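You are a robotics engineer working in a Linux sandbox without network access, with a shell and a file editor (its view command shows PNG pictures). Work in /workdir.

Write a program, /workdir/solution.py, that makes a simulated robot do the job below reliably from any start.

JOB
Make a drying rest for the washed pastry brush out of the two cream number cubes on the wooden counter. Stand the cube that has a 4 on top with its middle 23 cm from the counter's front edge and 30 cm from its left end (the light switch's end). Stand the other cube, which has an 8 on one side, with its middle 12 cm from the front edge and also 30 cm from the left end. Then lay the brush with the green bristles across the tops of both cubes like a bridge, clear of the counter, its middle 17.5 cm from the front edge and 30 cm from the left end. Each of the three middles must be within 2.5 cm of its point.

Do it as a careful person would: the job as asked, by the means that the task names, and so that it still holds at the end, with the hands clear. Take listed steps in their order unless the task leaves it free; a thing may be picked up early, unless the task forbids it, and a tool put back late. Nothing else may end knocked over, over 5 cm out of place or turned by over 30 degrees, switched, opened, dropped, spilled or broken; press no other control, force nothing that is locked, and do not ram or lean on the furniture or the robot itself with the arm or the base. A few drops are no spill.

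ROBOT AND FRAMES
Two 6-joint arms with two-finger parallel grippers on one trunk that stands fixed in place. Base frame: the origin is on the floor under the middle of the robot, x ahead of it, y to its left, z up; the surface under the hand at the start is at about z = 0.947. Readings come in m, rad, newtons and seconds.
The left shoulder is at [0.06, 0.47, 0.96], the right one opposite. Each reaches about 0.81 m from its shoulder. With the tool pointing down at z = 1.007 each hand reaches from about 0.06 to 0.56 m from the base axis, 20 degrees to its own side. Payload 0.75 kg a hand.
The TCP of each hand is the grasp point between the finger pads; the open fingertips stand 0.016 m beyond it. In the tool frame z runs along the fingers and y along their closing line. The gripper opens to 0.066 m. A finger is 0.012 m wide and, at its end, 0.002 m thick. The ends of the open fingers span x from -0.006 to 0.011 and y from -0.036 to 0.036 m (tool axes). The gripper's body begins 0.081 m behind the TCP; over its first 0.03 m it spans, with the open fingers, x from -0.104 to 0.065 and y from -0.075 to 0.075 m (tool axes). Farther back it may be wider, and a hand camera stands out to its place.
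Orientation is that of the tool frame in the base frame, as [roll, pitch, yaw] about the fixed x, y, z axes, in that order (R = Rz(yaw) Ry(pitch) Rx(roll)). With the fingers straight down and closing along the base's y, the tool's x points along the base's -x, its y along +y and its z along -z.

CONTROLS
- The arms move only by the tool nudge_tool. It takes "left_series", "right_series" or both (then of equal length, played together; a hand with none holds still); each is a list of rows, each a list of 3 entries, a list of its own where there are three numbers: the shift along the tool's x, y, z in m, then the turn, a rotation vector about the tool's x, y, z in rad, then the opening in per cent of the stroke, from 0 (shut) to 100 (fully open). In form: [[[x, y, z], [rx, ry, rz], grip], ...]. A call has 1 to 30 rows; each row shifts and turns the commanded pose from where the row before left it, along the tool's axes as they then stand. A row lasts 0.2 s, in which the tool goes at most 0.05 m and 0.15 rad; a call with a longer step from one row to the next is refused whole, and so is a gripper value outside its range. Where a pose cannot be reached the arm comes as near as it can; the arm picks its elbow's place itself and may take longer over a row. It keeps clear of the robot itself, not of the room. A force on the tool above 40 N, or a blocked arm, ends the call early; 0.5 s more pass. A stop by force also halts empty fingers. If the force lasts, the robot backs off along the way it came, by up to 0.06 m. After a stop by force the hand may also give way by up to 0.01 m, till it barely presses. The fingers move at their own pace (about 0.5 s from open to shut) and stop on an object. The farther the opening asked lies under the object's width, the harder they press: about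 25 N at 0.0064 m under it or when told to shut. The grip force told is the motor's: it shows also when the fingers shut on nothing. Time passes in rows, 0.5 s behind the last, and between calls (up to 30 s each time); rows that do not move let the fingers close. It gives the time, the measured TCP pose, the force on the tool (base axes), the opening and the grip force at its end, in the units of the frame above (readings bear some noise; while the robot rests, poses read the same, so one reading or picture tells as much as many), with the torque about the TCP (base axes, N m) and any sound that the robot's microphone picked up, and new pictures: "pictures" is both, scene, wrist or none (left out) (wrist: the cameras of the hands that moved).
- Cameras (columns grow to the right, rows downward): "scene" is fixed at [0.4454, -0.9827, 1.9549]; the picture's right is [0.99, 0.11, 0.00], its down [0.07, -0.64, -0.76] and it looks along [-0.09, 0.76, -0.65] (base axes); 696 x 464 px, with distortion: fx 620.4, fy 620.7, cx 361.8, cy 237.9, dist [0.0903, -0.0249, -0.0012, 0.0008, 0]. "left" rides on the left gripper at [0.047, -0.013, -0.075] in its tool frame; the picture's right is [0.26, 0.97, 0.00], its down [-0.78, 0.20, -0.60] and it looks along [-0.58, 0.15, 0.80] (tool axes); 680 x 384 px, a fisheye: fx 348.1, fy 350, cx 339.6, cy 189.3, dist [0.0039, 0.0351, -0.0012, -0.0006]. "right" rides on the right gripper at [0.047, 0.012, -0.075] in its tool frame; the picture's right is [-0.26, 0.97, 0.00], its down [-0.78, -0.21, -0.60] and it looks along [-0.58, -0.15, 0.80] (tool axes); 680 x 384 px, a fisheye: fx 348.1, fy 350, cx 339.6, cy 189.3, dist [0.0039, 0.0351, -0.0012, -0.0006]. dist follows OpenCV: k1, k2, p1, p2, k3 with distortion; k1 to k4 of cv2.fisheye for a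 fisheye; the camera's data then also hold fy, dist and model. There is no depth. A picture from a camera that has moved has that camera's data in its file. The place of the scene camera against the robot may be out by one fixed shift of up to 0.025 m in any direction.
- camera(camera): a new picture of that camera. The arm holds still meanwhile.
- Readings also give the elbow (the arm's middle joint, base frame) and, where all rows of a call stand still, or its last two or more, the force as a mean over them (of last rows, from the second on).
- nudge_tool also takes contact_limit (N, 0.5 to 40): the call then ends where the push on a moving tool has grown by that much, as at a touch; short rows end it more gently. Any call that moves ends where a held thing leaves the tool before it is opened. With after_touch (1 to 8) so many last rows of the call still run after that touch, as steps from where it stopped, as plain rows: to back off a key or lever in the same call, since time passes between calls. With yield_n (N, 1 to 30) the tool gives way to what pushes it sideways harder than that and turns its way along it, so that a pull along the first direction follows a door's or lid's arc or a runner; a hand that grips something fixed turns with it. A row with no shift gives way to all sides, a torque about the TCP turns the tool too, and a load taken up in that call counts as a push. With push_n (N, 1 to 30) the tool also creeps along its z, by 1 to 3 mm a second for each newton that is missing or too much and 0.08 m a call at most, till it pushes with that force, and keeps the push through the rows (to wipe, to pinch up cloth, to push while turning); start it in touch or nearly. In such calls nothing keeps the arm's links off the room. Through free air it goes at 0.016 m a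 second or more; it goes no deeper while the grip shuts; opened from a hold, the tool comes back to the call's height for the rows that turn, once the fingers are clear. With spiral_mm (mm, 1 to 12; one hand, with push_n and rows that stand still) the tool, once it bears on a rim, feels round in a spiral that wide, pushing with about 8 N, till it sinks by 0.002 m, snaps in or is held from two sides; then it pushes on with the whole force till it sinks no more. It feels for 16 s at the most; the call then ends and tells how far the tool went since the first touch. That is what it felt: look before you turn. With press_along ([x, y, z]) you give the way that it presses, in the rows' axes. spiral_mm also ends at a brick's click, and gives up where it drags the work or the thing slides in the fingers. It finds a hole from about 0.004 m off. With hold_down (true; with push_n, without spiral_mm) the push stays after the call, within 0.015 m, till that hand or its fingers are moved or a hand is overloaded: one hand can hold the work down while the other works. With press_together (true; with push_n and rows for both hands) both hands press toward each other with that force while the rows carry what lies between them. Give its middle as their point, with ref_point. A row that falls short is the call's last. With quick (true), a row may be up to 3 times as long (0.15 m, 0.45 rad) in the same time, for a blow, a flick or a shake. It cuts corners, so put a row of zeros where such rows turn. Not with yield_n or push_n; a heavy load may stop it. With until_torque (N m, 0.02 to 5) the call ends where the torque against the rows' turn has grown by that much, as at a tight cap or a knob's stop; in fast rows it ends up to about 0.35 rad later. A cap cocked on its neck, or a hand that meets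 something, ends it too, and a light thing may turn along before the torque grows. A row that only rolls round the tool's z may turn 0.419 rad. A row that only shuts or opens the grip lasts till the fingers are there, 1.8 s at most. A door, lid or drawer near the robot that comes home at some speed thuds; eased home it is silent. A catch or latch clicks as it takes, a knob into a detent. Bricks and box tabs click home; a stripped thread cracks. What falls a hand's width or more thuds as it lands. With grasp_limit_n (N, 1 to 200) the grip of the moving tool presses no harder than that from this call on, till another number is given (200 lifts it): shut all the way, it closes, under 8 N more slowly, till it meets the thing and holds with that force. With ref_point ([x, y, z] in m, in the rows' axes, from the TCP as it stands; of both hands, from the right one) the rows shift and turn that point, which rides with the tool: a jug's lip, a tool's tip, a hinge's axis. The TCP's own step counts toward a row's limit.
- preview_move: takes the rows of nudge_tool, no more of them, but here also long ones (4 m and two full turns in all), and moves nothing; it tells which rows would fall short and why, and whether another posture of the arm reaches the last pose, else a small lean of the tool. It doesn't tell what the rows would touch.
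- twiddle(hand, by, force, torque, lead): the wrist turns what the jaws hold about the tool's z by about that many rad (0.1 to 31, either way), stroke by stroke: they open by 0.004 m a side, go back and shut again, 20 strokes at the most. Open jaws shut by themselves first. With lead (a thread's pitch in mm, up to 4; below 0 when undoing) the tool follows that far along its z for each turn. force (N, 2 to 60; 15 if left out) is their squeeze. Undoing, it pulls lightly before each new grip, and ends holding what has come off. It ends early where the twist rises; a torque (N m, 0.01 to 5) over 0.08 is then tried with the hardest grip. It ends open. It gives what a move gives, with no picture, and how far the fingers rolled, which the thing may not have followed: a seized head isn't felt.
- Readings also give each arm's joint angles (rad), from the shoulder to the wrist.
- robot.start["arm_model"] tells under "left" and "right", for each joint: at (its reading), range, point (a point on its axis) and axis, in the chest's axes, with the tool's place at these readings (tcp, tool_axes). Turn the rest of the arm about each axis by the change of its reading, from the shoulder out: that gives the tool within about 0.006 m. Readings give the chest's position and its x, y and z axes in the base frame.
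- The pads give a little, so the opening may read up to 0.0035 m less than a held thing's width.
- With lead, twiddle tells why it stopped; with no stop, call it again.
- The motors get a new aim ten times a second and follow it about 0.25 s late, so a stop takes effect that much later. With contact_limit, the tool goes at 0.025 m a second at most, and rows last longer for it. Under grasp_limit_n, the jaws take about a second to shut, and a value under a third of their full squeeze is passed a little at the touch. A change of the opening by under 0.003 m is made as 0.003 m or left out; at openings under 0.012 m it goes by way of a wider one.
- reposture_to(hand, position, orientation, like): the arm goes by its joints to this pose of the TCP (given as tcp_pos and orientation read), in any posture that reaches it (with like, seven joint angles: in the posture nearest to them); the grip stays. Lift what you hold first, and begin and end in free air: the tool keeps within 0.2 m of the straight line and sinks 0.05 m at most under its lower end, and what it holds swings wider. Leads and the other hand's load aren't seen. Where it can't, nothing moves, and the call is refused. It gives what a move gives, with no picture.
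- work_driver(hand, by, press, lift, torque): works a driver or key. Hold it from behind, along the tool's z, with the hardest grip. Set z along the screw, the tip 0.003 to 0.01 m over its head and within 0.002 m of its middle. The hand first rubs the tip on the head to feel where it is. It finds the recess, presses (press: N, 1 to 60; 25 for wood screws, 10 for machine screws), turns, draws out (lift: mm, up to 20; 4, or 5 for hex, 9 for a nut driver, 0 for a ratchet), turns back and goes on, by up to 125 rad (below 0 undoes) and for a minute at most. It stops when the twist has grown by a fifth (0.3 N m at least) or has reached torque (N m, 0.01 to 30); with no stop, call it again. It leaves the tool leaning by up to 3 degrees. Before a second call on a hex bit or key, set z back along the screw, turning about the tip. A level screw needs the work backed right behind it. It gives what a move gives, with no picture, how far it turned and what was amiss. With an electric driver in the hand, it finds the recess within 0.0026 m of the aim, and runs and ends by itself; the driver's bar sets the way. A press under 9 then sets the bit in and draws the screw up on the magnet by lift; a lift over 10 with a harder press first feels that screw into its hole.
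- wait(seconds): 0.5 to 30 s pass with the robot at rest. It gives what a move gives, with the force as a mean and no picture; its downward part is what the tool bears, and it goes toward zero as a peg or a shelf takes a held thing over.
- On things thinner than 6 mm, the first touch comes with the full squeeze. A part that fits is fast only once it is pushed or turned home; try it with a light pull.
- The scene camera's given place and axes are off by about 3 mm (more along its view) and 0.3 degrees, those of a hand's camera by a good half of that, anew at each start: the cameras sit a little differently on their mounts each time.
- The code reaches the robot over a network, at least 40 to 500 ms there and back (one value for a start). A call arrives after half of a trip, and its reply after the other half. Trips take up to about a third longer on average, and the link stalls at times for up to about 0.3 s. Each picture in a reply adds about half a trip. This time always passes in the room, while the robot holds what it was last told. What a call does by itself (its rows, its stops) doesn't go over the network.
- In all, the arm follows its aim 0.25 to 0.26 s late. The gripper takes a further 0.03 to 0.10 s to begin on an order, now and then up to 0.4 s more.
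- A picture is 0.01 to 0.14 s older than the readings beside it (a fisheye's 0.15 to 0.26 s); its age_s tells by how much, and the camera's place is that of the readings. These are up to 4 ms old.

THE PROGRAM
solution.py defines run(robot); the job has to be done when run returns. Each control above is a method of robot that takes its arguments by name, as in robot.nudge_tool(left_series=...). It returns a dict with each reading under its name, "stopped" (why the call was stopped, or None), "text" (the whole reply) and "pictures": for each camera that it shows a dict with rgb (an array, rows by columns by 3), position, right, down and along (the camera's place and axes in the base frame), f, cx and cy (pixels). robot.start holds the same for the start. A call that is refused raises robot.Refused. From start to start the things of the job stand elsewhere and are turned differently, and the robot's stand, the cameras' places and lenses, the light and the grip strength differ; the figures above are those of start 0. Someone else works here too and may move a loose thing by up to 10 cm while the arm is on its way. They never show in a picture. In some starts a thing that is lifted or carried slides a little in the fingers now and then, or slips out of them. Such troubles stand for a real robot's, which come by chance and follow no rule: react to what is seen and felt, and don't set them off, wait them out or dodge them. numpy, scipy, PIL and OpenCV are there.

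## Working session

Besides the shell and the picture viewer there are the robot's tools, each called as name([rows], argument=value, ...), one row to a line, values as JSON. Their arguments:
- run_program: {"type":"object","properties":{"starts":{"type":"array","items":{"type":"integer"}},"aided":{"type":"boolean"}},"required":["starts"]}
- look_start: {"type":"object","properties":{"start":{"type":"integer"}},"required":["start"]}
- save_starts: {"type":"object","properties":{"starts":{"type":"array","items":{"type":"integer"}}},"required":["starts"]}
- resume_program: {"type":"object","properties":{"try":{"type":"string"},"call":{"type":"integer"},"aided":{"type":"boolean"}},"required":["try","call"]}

Start 0 reads:
clock: 0.0
left_tcp_pos: [0.3054, 0.1805, 1.1771]
left_orientation: [3.133, -0.005, -3.142]
left_contact_force: [-0.4, 0.3, -1.4]
left_torque: [-0.05, 0.0, -0.06]
left_grip_width: 0.066
left_gripper_force: 0.0
left_joint angles: [0.869, 0.182, 0.0, 0.934, -0.002, 2.039, 0.867]
left_elbow: [0.133, 0.3838, 1.2439]
right_tcp_pos: [0.3001, -0.4701, 1.1584]
right_orientation: [-3.14, -0.007, -3.138]
right_contact_force: [0.1, -0.7, -0.8]
right_torque: [0.04, -0.01, -0.02]
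right_grip_width: 0.066
right_gripper_force: 0.1
right_joint angles: [0.0, -0.337, 0.0, 1.583, -0.002, 1.901, -0.005]
right_elbow: [0.0171, -0.4701, 1.263]
chest position: [0.0001, -0.0, 0.96]
chest axes: [[1.0, 0.0, 0.0], [0.0, 1.0, 0.0], [0.0, 0.0, 1.0]]
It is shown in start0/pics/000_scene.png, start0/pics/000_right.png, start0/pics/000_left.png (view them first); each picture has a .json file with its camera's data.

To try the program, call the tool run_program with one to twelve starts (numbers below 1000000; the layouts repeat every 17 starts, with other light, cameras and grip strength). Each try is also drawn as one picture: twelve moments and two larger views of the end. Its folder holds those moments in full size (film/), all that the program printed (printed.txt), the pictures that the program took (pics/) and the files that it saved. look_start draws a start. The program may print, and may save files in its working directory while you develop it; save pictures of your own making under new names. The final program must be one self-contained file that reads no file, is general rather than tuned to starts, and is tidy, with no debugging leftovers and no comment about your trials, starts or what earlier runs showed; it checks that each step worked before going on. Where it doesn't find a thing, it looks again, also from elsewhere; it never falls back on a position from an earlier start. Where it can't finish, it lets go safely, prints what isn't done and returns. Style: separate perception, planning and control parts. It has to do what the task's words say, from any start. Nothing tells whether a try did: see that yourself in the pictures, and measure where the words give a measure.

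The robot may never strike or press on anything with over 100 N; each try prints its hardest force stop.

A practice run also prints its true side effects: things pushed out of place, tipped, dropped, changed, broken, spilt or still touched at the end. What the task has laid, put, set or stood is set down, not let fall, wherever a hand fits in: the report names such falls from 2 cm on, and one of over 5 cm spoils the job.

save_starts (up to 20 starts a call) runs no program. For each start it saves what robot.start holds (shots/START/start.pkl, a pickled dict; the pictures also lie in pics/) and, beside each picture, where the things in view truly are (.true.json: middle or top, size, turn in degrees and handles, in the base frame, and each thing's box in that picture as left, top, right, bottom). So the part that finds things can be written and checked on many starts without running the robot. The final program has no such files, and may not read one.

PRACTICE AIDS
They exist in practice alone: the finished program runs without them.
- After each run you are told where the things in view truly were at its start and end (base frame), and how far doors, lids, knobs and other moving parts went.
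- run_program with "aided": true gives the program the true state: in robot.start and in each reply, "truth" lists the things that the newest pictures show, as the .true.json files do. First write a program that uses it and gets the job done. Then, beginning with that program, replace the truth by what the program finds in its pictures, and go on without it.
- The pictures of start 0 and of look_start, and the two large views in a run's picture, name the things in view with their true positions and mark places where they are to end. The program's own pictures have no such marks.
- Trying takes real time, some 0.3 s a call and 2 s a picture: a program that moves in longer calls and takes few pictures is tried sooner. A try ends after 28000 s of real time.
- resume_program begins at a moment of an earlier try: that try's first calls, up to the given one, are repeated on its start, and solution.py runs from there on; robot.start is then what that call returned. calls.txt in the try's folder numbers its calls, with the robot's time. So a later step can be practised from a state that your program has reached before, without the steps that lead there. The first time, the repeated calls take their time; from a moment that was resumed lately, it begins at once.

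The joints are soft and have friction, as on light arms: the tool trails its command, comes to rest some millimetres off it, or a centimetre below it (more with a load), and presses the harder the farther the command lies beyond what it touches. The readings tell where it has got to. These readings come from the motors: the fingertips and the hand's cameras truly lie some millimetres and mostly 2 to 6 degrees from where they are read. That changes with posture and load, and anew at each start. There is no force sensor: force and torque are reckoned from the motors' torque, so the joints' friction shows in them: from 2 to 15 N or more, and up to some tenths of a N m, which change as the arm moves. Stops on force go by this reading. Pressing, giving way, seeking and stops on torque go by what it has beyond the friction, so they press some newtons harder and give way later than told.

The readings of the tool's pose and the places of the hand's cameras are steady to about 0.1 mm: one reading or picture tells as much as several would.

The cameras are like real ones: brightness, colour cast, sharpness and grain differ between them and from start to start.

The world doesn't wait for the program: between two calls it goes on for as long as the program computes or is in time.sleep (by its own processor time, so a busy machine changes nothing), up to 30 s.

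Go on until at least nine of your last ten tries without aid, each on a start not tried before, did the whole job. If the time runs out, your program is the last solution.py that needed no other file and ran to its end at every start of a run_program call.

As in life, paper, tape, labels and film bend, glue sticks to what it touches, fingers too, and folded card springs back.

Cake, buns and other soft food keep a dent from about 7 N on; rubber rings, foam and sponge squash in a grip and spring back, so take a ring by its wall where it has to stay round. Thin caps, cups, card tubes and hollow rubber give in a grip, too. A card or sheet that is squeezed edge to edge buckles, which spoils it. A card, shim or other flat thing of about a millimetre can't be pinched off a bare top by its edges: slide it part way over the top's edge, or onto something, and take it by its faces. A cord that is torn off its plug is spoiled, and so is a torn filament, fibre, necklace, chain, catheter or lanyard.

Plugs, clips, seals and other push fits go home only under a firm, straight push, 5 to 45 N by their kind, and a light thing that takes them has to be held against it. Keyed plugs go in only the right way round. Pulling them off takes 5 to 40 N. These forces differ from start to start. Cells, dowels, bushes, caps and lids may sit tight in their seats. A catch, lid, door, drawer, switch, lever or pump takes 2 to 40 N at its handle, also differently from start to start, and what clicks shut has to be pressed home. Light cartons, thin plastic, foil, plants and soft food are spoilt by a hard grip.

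```bash
cd /workdir; ls -laR . | head -50; cat start0/pics/*.json; nproc; python3 -c "import cv2, scipy, numpy; print(cv2.__version__, scipy.__version__, numpy.__version__)"; python3 --version; pip list 2>/dev/null
```

```text
.:
total 16
drwxr-xr-x  4 agent agent 4096 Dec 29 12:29 .
drwxr-xr-x 22 root  root  4096 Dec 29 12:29 ..
drwxr-xr-x  2 agent agent 4096 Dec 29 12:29 pics
drwxr-xr-x  3 agent agent 4096 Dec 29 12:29 start0

./pics:
total 8
drwxr-xr-x 2 agent agent 4096 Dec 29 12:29 .
drwxr-xr-x 4 agent agent 4096 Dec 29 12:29 ..

./start0:
total 12
drwxr-xr-x 3 agent agent 4096 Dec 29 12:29 .
drwxr-xr-x 4 agent agent 4096 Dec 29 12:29 ..
drwxr-xr-x 2 agent agent 4096 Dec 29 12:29 pics

./start0/pics:
total 1144
drwxr-xr-x 2 agent agent   4096 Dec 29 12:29 .
drwxr-xr-x 3 agent agent   4096 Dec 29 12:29 ..
-rw-r--r-- 1 agent agent    273 Jan  1  1970 000_left.json
-rw-r--r-- 1 agent agent 333518 Jan  1  1970 000_left.png
-rw-r--r-- 1 agent agent    278 Jan  1  1970 000_right.json
-rw-r--r-- 1 agent agent 319776 Jan  1  1970 000_right.png
-rw-r--r-- 1 agent agent    276 Jan  1  1970 000_scene.json
-rw-r--r-- 1 agent agent 489484 Jan  1  1970 000_scene.png
{"position": [0.2581, 0.1666, 1.2531], "right": [-0.2551, 0.9668, 0.01], "down": [0.7791, 0.1994, 0.5943], "along": [0.5726, 0.1595, -0.8042], "f": 348.1, "cx": 339.6, "cy": 189.3, "fy": 350.0, "dist": [0.0039, 0.0351, -0.0012, -0.0006], "model": "fisheye", "age_s": 0.169}{"position": [0.2528, -0.4575, 1.2331], "right": [0.2526, 0.9676, -0.0039], "down": [0.7801, -0.2012, 0.5925], "along": [0.5725, -0.1527, -0.8055], "f": 348.1, "cx": 339.6, "cy": 189.3, "fy": 350.0, "dist": [0.0039, 0.0351, -0.0012, -0.0006], "model": "fisheye", "age_s": 0.225}{"position": [0.4454, -0.9827, 1.9549], "right": [0.9936, 0.1126, 0.0], "down":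 [0.073, -0.6445, -0.7611], "along": [-0.0857, 0.7563, -0.6486], "f": 620.4, "cx": 361.8, "cy": 237.9, "fy": 620.7, "dist": [0.0903, -0.0249, -0.0012, 0.0008, 0], "model": "radial", "age_s": 0.042}2
4.12.0 1.16.1 2.3.5
Python 3.13.15
```

View /workdir/start0/pics/000_scene.png

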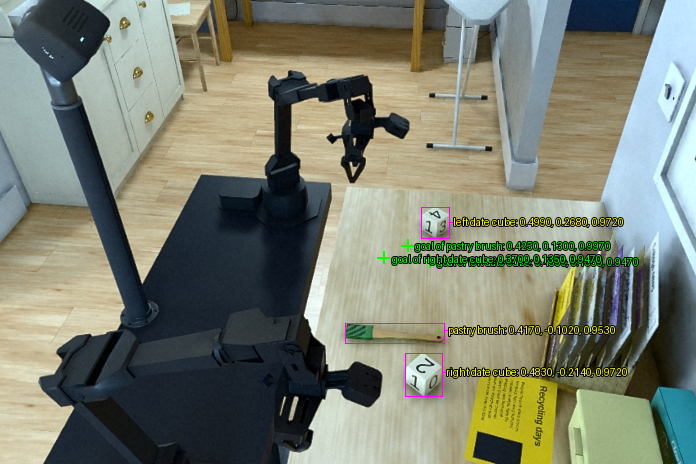

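View /workdir/start0/pics/000_right.png

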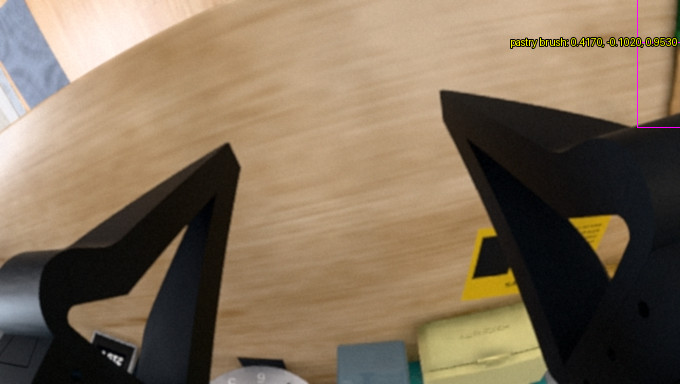

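View /workdir/start0/pics/000_left.png

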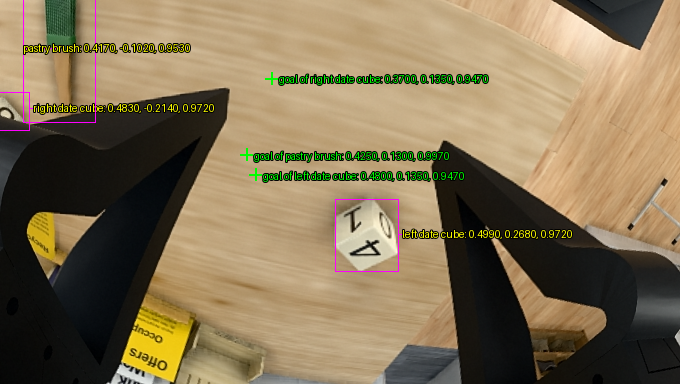

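save_starts(starts=[0,1,2,3,4,5,6,7,8,9,10,11,12,13,14,15,16])

```text
shots/0: start.pkl, pics/000_scene.true.json, pics/000_right.true.json, pics/000_left.true.json
shots/1: start.pkl, pics/000_scene.true.json, pics/000_right.true.json, pics/000_left.true.json
shots/2: start.pkl, pics/000_scene.true.json, pics/000_right.true.json, pics/000_left.true.json
shots/3: start.pkl, pics/000_scene.true.json, pics/000_right.true.json, pics/000_left.true.json
shots/4: start.pkl, pics/000_scene.true.json, pics/000_right.true.json, pics/000_left.true.json
shots/5: start.pkl, pics/000_scene.true.json, pics/000_right.true.json, pics/000_left.true.json
shots/6: start.pkl, pics/000_scene.true.json, pics/000_right.true.json, pics/000_left.true.json
shots/7: start.pkl, pics/000_scene.true.json, pics/000_right.true.json, pics/000_left.true.json
shots/8: start.pkl, pics/000_scene.true.json, pics/000_right.true.json, pics/000_left.true.json
shots/9: start.pkl, pics/000_scene.true.json, pics/000_right.true.json, pics/000_left.true.json
shots/10: start.pkl, pics/000_scene.true.json, pics/000_right.true.json, pics/000_left.true.json
shots/11: start.pkl, pics/000_scene.true.json, pics/000_right.true.json, pics/000_left.true.json
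shots/12: start.pkl, pics/000_scene.true.json, pics/000_right.true.json, pics/000_left.true.json
shots/13: start.pkl, pics/000_scene.true.json, pics/000_right.true.json, pics/000_left.true.json
shots/14: start.pkl, pics/000_scene.true.json, pics/000_right.true.json, pics/000_left.true.json
shots/15: start.pkl, pics/000_scene.true.json, pics/000_right.true.json, pics/000_left.true.json
shots/16: start.pkl, pics/000_scene.true.json, pics/000_right.true.json, pics/000_left.true.json
```

```bash
cd /workdir; ls shots/0 shots/0/pics; cat shots/0/pics/*.true.json; python3 -c "
import pickle,numpy as np
s=pickle.load(open('shots/0/start.pkl','rb'))
for k,v in s.items():
    if k=='pictures':
        for c,p in v.items():
            print(c,{a:(b if a!='rgb' else b.shape) for a,b in p.items()})
    else: print(k,':',v)
"
python3 -c "
import pickle,numpy as np,cv2
for cam in ['scene','left','right']:
  ims=[pickle.load(open(f'shots/{i}/start.pkl','rb'))['pictures'][cam]['rgb'] for i in range(17)]
  print([im.shape for im in ims])
"

```

```text
shots/0:
pics
start.pkl

shots/0/pics:
000_left.json
000_left.png
000_left.true.json
000_right.json
000_right.png
000_right.true.json
000_scene.json
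000_scene.png
000_scene.true.json
{"time_s": 0.0, "things": [{"name": "left date cube", "centre": [0.499, 0.268, 0.972], "size": [0.05, 0.05, 0.05], "yaw": -129.0, "tilt": 0, "foot_top_z": [0.947, 0.997], "box": [335, 199, 398, 271]}, {"name": "fridge counter", "top": [0.52, -0.4, 0.947], "size": [0.5, 1.6], "yaw": -180.0}, {"name": "right date cube", "centre": [0.483, -0.214, 0.972], "size": [0.05, 0.05, 0.05], "yaw": 141.0, "tilt": 0, "foot_top_z": [0.947, 0.997], "box": [-22, 92, 29, 130]}, {"name": "pastry brush", "centre": [0.417, -0.102, 0.953], "size": [0.206, 0.036, 0.011], "yaw": 180.0, "tilt": 0, "foot_top_z": [0.947, 0.958], "handles": [[0.456, -0.102, 0.952]], "box": [23, -22, 95, 122]}]}{"time_s": 0.0, "things": [{"name": "left date cube", "centre": [0.499, 0.268, 0.972], "size": [0.05, 0.05, 0.05], "yaw": -129.0, "tilt": 0, "foot_top_z": [0.947, 0.997]}, {"name": "fridge counter", "top": [0.52, -0.4, 0.947], "size": [0.5, 1.6], "yaw": -180.0}, {"name": "right date cube", "centre": [0.483, -0.214, 0.972], "size": [0.05, 0.05, 0.05], "yaw": 141.0, "tilt": 0, "foot_top_z": [0.947, 0.997]}, {"name": "pastry brush", "centre": [0.417, -0.102, 0.953], "size": [0.206, 0.036, 0.011], "yaw": 180.0, "tilt": 0, "foot_top_z": [0.947, 0.958], "handles": [[0.456, -0.102, 0.952]], "box": [637, -37, 731, 127]}]}{"time_s": 0.0, "things": [{"name": "left date cube", "centre": [0.499, 0.268, 0.972], "size": [0.05, 0.05, 0.05], "yaw": -129.0, "tilt": 0, "foot_top_z": [0.947, 0.997], "box": [421, 207, 449, 238]}, {"name": "fridge counter", "top": [0.52, -0.4, 0.947], "size": [0.5, 1.6], "yaw": -180.0}, {"name": "right date cube", "centre": [0.483, -0.214, 0.972], "size": [0.05, 0.05, 0.05], "yaw": 141.0, "tilt": 0, "foot_top_z": [0.947, 0.997], "box": [405, 353, 442, 396]}, {"name":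 "pastry brush", "centre": [0.417, -0.102, 0.953], "size": [0.206, 0.036, 0.011], "yaw": 180.0, "tilt": 0, "foot_top_z": [0.947, 0.958], "handles": [[0.456, -0.102, 0.952]], "box": [345, 323, 444, 343]}]}stopped : None
text : clock: 0.0
left_tcp_pos: [0.3054, 0.1805, 1.1771]
left_orientation: [3.133, -0.005, -3.142]
left_contact_force: [-0.4, 0.3, -1.4]
left_torque: [-0.05, 0.0, -0.06]
left_grip_width: 0.066
left_gripper_force: 0.0
left_joint angles: [0.869, 0.182, 0.0, 0.934, -0.002, 2.039, 0.867]
left_elbow: [0.133, 0.3838, 1.2439]
right_tcp_pos: [0.3001, -0.4701, 1.1584]
right_orientation: [-3.14, -0.007, -3.138]
right_contact_force: [0.1, -0.7, -0.8]
right_torque: [0.04, -0.01, -0.02]
right_grip_width: 0.066
right_gripper_force: 0.1
right_joint angles: [0.0, -0.337, 0.0, 1.583, -0.002, 1.901, -0.005]
right_elbow: [0.0171, -0.4701, 1.263]
chest position: [0.0001, -0.0, 0.96]
chest axes: [[1.0, 0.0, 0.0], [0.0, 1.0, 0.0], [0.0, 0.0, 1.0]]
clock : 0.0
left_tcp_pos : [0.3054, 0.1805, 1.1771]
left_orientation : [3.133, -0.005, -3.142]
left_contact_force : [-0.4, 0.3, -1.4]
left_torque : [-0.05, 0.0, -0.06]
left_grip_width : 0.066
left_gripper_force : 0.0
left_joint angles : [0.869, 0.182, 0.0, 0.934, -0.002, 2.039, 0.867]
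left_elbow : [0.133, 0.3838, 1.2439]
right_tcp_pos : [0.3001, -0.4701, 1.1584]
right_orientation : [-3.14, -0.007, -3.138]
right_contact_force : [0.1, -0.7, -0.8]
right_torque : [0.04, -0.01, -0.02]
right_grip_width : 0.066
right_gripper_force : 0.1
right_joint angles : [0.0, -0.337, 0.0, 1.583, -0.002, 1.901, -0.005]
right_elbow : [0.0171, -0.4701, 1.263]
chest position : [0.0001, -0.0, 0.96]
chest axes : [[1.0, 0.0, 0.0], [0.0, 1.0, 0.0], [0.0, 0.0, 1.0]]
scene {'position': array([ 0.4454, -0.9827,  1.9549]), 'right': array([0.9936, 0.1126, 0.    ]), 'down': array([ 0.073 , -0.6445, -0.7611]), 'along': array([-0.0857,  0.7563, -0.6486]), 'f': 620.4, 'cx': 361.8, 'cy': 237.9, 'fy': 620.7, 'dist': array([ 0.0903, -0.0249, -0.0012,  0.0008,  0.    ]), 'model': 'radial', 'age_s': 0.042, 'rgb': (464, 696, 3)}
right {'position': array([ 0.2528, -0.4575,  1.2331]), 'right': array([ 0.2526,  0.9676, -0.0039]), 'down': array([ 0.7801, -0.2012,  0.5925]), 'along': array([ 0.5725, -0.1527, -0.8055]), 'f': 348.1, 'cx': 339.6, 'cy': 189.3, 'fy': 350.0, 'dist': array([ 0.0039,  0.0351, -0.0012, -0.0006]), 'model': 'fisheye', 'age_s': 0.225, 'rgb': (384, 680, 3)}
left {'position': array([0.2581, 0.1666, 1.2531]), 'right': array([-0.2551,  0.9668,  0.01  ]), 'down': array([0.7791, 0.1994, 0.5943]), 'along': array([ 0.5726,  0.1595, -0.8042]), 'f': 348.1, 'cx': 339.6, 'cy': 189.3, 'fy': 350.0, 'dist': array([ 0.0039,  0.0351, -0.0012, -0.0006]), 'model': 'fisheye', 'age_s': 0.169, 'rgb': (384, 680, 3)}
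arm_model : {'left': {'at': [0.86848, 0.18082, 0.0, 0.93323, -0.0014, 2.03872, 0.86673], 'range': [[-3.05433, 3.05433], [-1.81514, 1.22173], [0.0, 0.0], [0.03491, 3.10669], [-3.05433, 3.05433], [-1.8326, 2.19911], [-3.05433, 3.05433]], 'point': [[0.06, 0.47, -0.048], [0.06, 0.47, 0.0], [0.06, 0.47, 0.0], [0.1327, 0.3841, 0.2844], [0.2486, 0.2471, 0.3726], [0.3066, 0.1785, 0.4167], [0.306, 0.1795, 0.312]], 'axis': [[0.0, 0.0, -1.0], [0.7634, 0.6459, 0.0], [0.0, 0.0, 0.0], [0.7634, 0.6459, 0.0], [-0.5797, 0.6851, -0.441], [0.763, 0.6464, 0.0012], [0.0063, -0.0094, 0.9999]], 'slides': [False, False, False, False, False, False, False], 'tcp': [0.3054, 0.1804, 0.217], 'tool_axes': [[-1.0, 0.0004, 0.0055], [0.0004, 1.0, 0.0094], [-0.0055, 0.0094, -0.9999]]}, 'right': {'at': [0.0007, -0.33615, 0.0, 1.58371, -0.00175, 1.90154, -0.00454], 'range': [[-3.05433, 3.05433], [-1.81514, 1.22173], [0.0, 0.0], [0.03491, 3.10669], [-3.05433, 3.05433], [-1.8326, 2.19911], [-3.05433, 3.05433]], 'point': [[0.06, -0.47, -0.0481], [0.06, -0.47, 0.0], [0.06, -0.47, 0.0], [0.0172, -0.47, 0.3029], [0.2069, -0.4699, 0.3664], [0.3017, -0.4698, 0.3981], [0.3009, -0.47, 0.2934]], 'axis': [[0.0, 0.0, 1.0], [-0.0008, 1.0, 0.0], [0.0, 0.0, 0.0], [-0.0008, 1.0, 0.0], [0.9482, 0.0007, 0.3177], [-0.0002, 1.0, -0.0016], [-0.0074, -0.0016, -1.0]], 'slides': [False, False, False, False, False, False, False], 'tcp': [0.3003, -0.4701, 0.1984], 'tool_axes': [[-1.0, -0.0039, 0.0066], [-0.0039, 1.0, -0.0015], [-0.0066, -0.0016, -1.0]]}}
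[(464, 696, 3), (464, 696, 3), (464, 696, 3), (464, 696, 3), (464, 696, 3), (464, 696, 3), (464, 696, 3), (464, 696, 3), (464, 696, 3), (464, 696, 3), (464, 696, 3), (464, 696, 3), (464, 696, 3), (464, 696, 3), (464, 696, 3), (464, 696, 3), (464, 696, 3)]
[(384, 680, 3), (384, 680, 3), (384, 680, 3), (384, 680, 3), (384, 680, 3), (384, 680, 3), (384, 680, 3), (384, 680, 3), (384, 680, 3), (384, 680, 3), (384, 680, 3), (384, 680, 3), (384, 680, 3), (384, 680, 3), (384, 680, 3), (384, 680, 3), (384, 680, 3)]
[(384, 680, 3), (384, 680, 3), (384, 680, 3), (384, 680, 3), (384, 680, 3), (384, 680, 3), (384, 680, 3), (384, 680, 3), (384, 680, 3), (384, 680, 3), (384, 680, 3), (384, 680, 3), (384, 680, 3), (384, 680, 3), (384, 680, 3), (384, 680, 3), (384, 680, 3)]
```

```bash
cd /workdir; mkdir -p dev; python3 -c "
import pickle,numpy as np,cv2,json
for i in range(17):
    s=pickle.load(open(f'shots/{i}/start.pkl','rb'))
    t=json.load(open(f'shots/{i}/pics/000_scene.true.json'))
    print(i, 'L',s['left_tcp_pos'],'R',s['right_tcp_pos'],'chest',s['chest position'],'cam',s['pictures']['scene']['position'],s['pictures']['scene']['along'], s['pictures']['scene']['f'])
    for th in t['things']:
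        print('    ',th['name'],th.get('centre',th.get('top')),th['size'],th['yaw'],th.get('box'), th.get('handles',''))
for cam in ['scene']:
  ims=[pickle.load(open(f'shots/{i}/start.pkl','rb'))['pictures'][cam]['rgb'] for i in range(17)]
  ims=[cv2.putText(im.copy(),str(i),(5,25),0,1,(255,0,0),2) for i,im in enumerate(ims)]+[ims[0]*0]
  for k in range(3):
    m=np.vstack([np.hstack(ims[k*6+r*3:k*6+r*3+3]) for r in range(2)])
    cv2.imwrite(f'dev/{cam}{k}.png',m[...,::-1])
"

```

```text
0 L [0.3054, 0.1805, 1.1771] R [0.3001, -0.4701, 1.1584] chest [0.0001, -0.0, 0.96] cam [ 0.4454 -0.9827  1.9549] [-0.0857  0.7563 -0.6486] 620.4
     left date cube [0.499, 0.268, 0.972] [0.05, 0.05, 0.05] -129.0 [421, 207, 449, 238] 
     fridge counter [0.52, -0.4, 0.947] [0.5, 1.6] -180.0 None 
     right date cube [0.483, -0.214, 0.972] [0.05, 0.05, 0.05] 141.0 [405, 353, 442, 396] 
     pastry brush [0.417, -0.102, 0.953] [0.206, 0.036, 0.011] 180.0 [345, 323, 444, 343] [[0.456, -0.102, 0.952]]
1 L [0.331, 0.4308, 1.1493] R [0.3008, -0.4698, 1.1581] chest [-0.0001, -0.0, 0.96] cam [ 0.1939 -0.7022  1.7377] [ 0.1151  0.821  -0.5593] 620.4
     left date cube [0.442, 0.489, 0.972] [0.05, 0.05, 0.05] 167.0 [389, 208, 412, 238] 
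     right date cube [0.423, -0.011, 0.972] [0.05, 0.05, 0.05] 2.0 [426, 365, 465, 411] 
     pastry brush [0.36, 0.187, 0.953] [0.206, 0.036, 0.011] 180.0 [332, 311, 441, 332] [[0.399, 0.187, 0.952]]
2 L [0.1739, 0.7138, 1.1418] R [0.3007, -0.4697, 1.1587] chest [-0.0, 0.0, 0.96] cam [ 0.7742 -0.593   1.7516] [-0.4867  0.5914 -0.6429] 620.4
     left date cube [0.514, 0.382, 0.972] [0.05, 0.05, 0.05] -170.0 [560, 225, 598, 266] 
     right date cube [0.495, -0.045, 0.972] [0.05, 0.05, 0.05] -170.0 [427, 353, 471, 406] 
     pastry brush [0.46, 0.068, 0.953] [0.206, 0.036, 0.011] 180.0 [413, 298, 524, 368] [[0.499, 0.068, 0.952]]
3 L [0.2884, 0.3356, 1.1496] R [0.3002, -0.4702, 1.1583] chest [0.0, 0.0001, 0.9599] cam [ 0.067  -0.9753  1.9393] [ 0.1901  0.7463 -0.6378] 620.4
     left date cube [0.541, 0.373, 0.972] [0.05, 0.05, 0.05] -94.0 [394, 168, 417, 194] 
     fridge counter [0.52, -0.3, 0.947] [0.5, 1.6] -180.0 None 
     right date cube [0.496, -0.06, 0.972] [0.05, 0.05, 0.05] 59.0 [430, 273, 458, 307] 
     pastry brush [0.422, 0.066, 0.953] [0.206, 0.036, 0.011] 180.0 [353, 256, 439, 279] [[0.461, 0.066, 0.952]]
4 L [0.1924, 0.7047, 1.1428] R [0.3006, -0.4701, 1.1585] chest [0.0, -0.0, 0.9598] cam [0.8312 0.5828 1.9842] [-0.3616 -0.4454 -0.819 ] 526.4
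     left date cube [0.627, 0.328, 0.972] [0.05, 0.05, 0.05] -144.0 [344, 382, 375, 422] 
     fridge counter [0.57, -0.35, 0.947] [0.5, 1.6] -180.0 None 
     right date cube [0.575, 0.009, 0.972] [0.05, 0.05, 0.05] -115.0 [276, 259, 303, 292] 
     pastry brush [0.519, 0.117, 0.953] [0.206, 0.036, 0.011] 180.0 [298, 269, 379, 329] [[0.558, 0.117, 0.952]]
5 L [0.315, 0.473, 1.1501] R [0.3004, -0.4698, 1.1586] chest [0.0, 0.0001, 0.96] cam [ 0.2432 -0.5483  1.8459] [ 0.0959  0.7248 -0.6823] 620.4
     left date cube [0.501, 0.401, 0.972] [0.05, 0.05, 0.05] 19.0 [407, 217, 439, 254] 
     right date cube [0.485, 0.026, 0.972] [0.05, 0.05, 0.05] -84.0 [439, 365, 480, 412] 
     pastry brush [0.4, 0.13, 0.953] [0.206, 0.036, 0.011] 180.0 [340, 340, 455, 366] [[0.439, 0.13, 0.952]]
6 L [0.1908, 0.7065, 1.1776] R [0.3006, -0.4698, 1.159] chest [0.0, 0.0001, 0.9601] cam [-0.3057  0.6345  1.6896] [ 0.6865 -0.4297 -0.5866] 544.6
     left date cube [0.593, 0.34, 0.972] [0.05, 0.05, 0.05] 159.0 [239, 242, 266, 276] 
     fridge counter [0.57, -0.3, 0.947] [0.5, 1.6] -180.0 None 
     right date cube [0.526, -0.142, 0.972] [0.05, 0.05, 0.05] -13.0 [434, 194, 463, 224] 
     pastry brush [0.457, 0.085, 0.953] [0.206, 0.036, 0.011] 180.0 [359, 235, 421, 291] [[0.496, 0.085, 0.952]]
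7 L [0.365, 0.425, 1.1495] R [0.3003, -0.4696, 1.1586] chest [-0.0, 0.0001, 0.96] cam [ 0.6799 -0.6192  1.7686] [-0.3677  0.6196 -0.6934] 562.8
     left date cube [0.517, 0.433, 0.972] [0.05, 0.05, 0.05] 45.0 [525, 180, 560, 213] 
     fridge counter [0.52, -0.25, 0.947] [0.5, 1.6] -180.0 None 
     right date cube [0.461, -0.076, 0.972] [0.05, 0.05, 0.05] 53.0 [398, 325, 437, 371] 
     pastry brush [0.367, 0.158, 0.953] [0.206, 0.036, 0.011] 180.0 [380, 230, 475, 276] [[0.406, 0.158, 0.952]]
8 L [0.2951, 0.2973, 1.1745] R [0.3001, -0.4701, 1.1585] chest [0.0003, 0.0001, 0.96] cam [ 0.1737 -0.5515  1.8685] [ 0.1895  0.6841 -0.7043] 620.4
     left date cube [0.53, 0.437, 0.972] [0.05, 0.05, 0.05] -180.0 [379, 186, 407, 219] 
     right date cube [0.496, -0.092, 0.972] [0.05, 0.05, 0.05] 104.0 [446, 386, 492, 438] 
     pastry brush [0.48, 0.118, 0.953] [0.206, 0.036, 0.011] 180.0 [362, 307, 470, 342] [[0.519, 0.118, 0.952]]
9 L [0.2794, 0.3474, 1.19] R [0.3002, -0.4701, 1.1584] chest [-0.0001, -0.0002, 0.9599] cam [ 0.6872 -0.4599  1.8676] [-0.3132  0.5837 -0.7492] 620.4
     left date cube [0.524, 0.353, 0.972] [0.05, 0.05, 0.05] -148.0 [466, 224, 500, 260] 
     right date cube [0.49, -0.006, 0.972] [0.05, 0.05, 0.05] -6.0 [363, 355, 405, 407] 
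     pastry brush [0.444, 0.108, 0.953] [0.206, 0.036, 0.011] 180.0 [335, 294, 445, 353] [[0.483, 0.108, 0.952]]
10 L [0.27, 0.2298, 1.1495] R [0.3008, -0.4699, 1.1586] chest [-0.0001, -0.0, 0.9599] cam [0.5926 0.6869 1.6542] [-0.2743 -0.634  -0.7231] 479.0
     left date cube [0.519, 0.382, 0.972] [0.05, 0.05, 0.05] -97.0 [300, 388, 341, 441] 
     fridge counter [0.52, -0.3, 0.947] [0.5, 1.6] -180.0 None 
     right date cube [0.495, -0.026, 0.972] [0.05, 0.05, 0.05] 69.0 [248, 213, 278, 247] 
     pastry brush [0.407, 0.079, 0.953] [0.206, 0.036, 0.011] 180.0 [270, 237, 373, 278] [[0.446, 0.079, 0.952]]
11 L [0.292, 0.3356, 1.1496] R [0.3004, -0.4701, 1.1582] chest [0.0001, 0.0001, 0.9601] cam [ 0.2885 -0.6455  1.8   ] [ 0.0608  0.7349 -0.6755] 620.4
     left date cube [0.521, 0.364, 0.972] [0.05, 0.05, 0.05] 87.0 [413, 188, 440, 221] 
     right date cube [0.495, -0.142, 0.972] [0.05, 0.05, 0.05] 8.0 [442, 390, 488, 442] 
     pastry brush [0.471, 0.131, 0.953] [0.206, 0.036, 0.011] 180.0 [364, 285, 476, 305] [[0.51, 0.131, 0.952]]
12 L [0.2578, 0.3877, 1.1497] R [0.3007, -0.4701, 1.1582] chest [-0.0001, 0.0, 0.9601] cam [0.973  0.4258 1.9622] [-0.5418 -0.1141 -0.8327] 427.8
     left date cube [0.292, 0.825, 0.972] [0.05, 0.05, 0.05] 140.0 [543, 248, 577, 280] 
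     fridge counter [0.792, 0.368, 0.947] [0.5, 1.6] -135.0 None 
     right date cube [0.6, 0.462, 0.972] [0.05, 0.05, 0.05] -111.0 [393, 329, 422, 363] 
     pastry brush [0.455, 0.474, 0.953] [0.206, 0.036, 0.011] -135.0 [392, 265, 446, 330] [[0.482, 0.502, 0.952]]
13 L [0.3255, 0.3422, 1.1504] R [0.301, -0.47, 1.1585] chest [-0.0001, 0.0, 0.96] cam [ 0.5081 -0.7236  1.6845] [-0.196   0.7377 -0.646 ] 518.4
     left date cube [0.474, 0.345, 0.972] [0.05, 0.05, 0.05] 7.0 [449, 179, 473, 208] 
     fridge counter [0.52, -0.3, 0.947] [0.5, 1.6] -180.0 None 
     right date cube [0.41, -0.032, 0.972] [0.05, 0.05, 0.05] 58.0 [385, 277, 422, 320] 
     pastry brush [0.401, 0.063, 0.953] [0.206, 0.036, 0.011] 180.0 [359, 256, 460, 285] [[0.44, 0.063, 0.952]]
14 L [0.1733, 0.7138, 1.1438] R [0.3003, -0.4704, 1.1589] chest [-0.0001, 0.0, 0.96] cam [0.3422 1.0439 1.6265] [ 0.0499 -0.8647 -0.4997] 620.4
     left date cube [0.538, 0.346, 0.972] [0.05, 0.05, 0.05] 154.0 [230, 366, 279, 421] 
     fridge counter [0.57, -0.3, 0.947] [0.5, 1.6] -180.0 None 
     right date cube [0.497, -0.034, 0.972] [0.05, 0.05, 0.05] -48.0 [297, 242, 331, 280] 
     pastry brush [0.402, 0.15, 0.953] [0.206, 0.036, 0.011] 180.0 [295, 319, 412, 336] [[0.441, 0.15, 0.952]]
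15 L [0.3158, 0.275, 1.1492] R [0.3001, -0.4701, 1.158] chest [0.0001, -0.0001, 0.96] cam [ 0.374  -0.7096  1.7282] [-0.0893  0.7736 -0.6274] 620.4
     left date cube [0.454, 0.35, 0.972] [0.05, 0.05, 0.05] -126.0 [444, 192, 478, 230] 
     right date cube [0.412, -0.164, 0.972] [0.05, 0.05, 0.05] -24.0 [412, 390, 459, 448] 
     pastry brush [0.395, 0.095, 0.953] [0.206, 0.036, 0.011] 180.0 [370, 288, 488, 310] [[0.434, 0.095, 0.952]]
16 L [0.2755, 0.3965, 1.1761] R [0.3005, -0.4702, 1.1588] chest [0.0001, 0.0001, 0.9599] cam [ 0.7114 -1.0458  1.7809] [-0.3014  0.8079 -0.5064] 620.4
     left date cube [0.484, 0.411, 0.972] [0.05, 0.05, 0.05] -171.0 [457, 215, 479, 241] 
     fridge counter [0.52, -0.25, 0.947] [0.5, 1.6] -180.0 None 
     right date cube [0.441, 0.044, 0.972] [0.05, 0.05, 0.05] 110.0 [403, 286, 427, 317] 
     pastry brush [0.388, 0.178, 0.953] [0.206, 0.036, 0.011] 180.0 [367, 260, 452, 284] [[0.427, 0.178, 0.952]]
```

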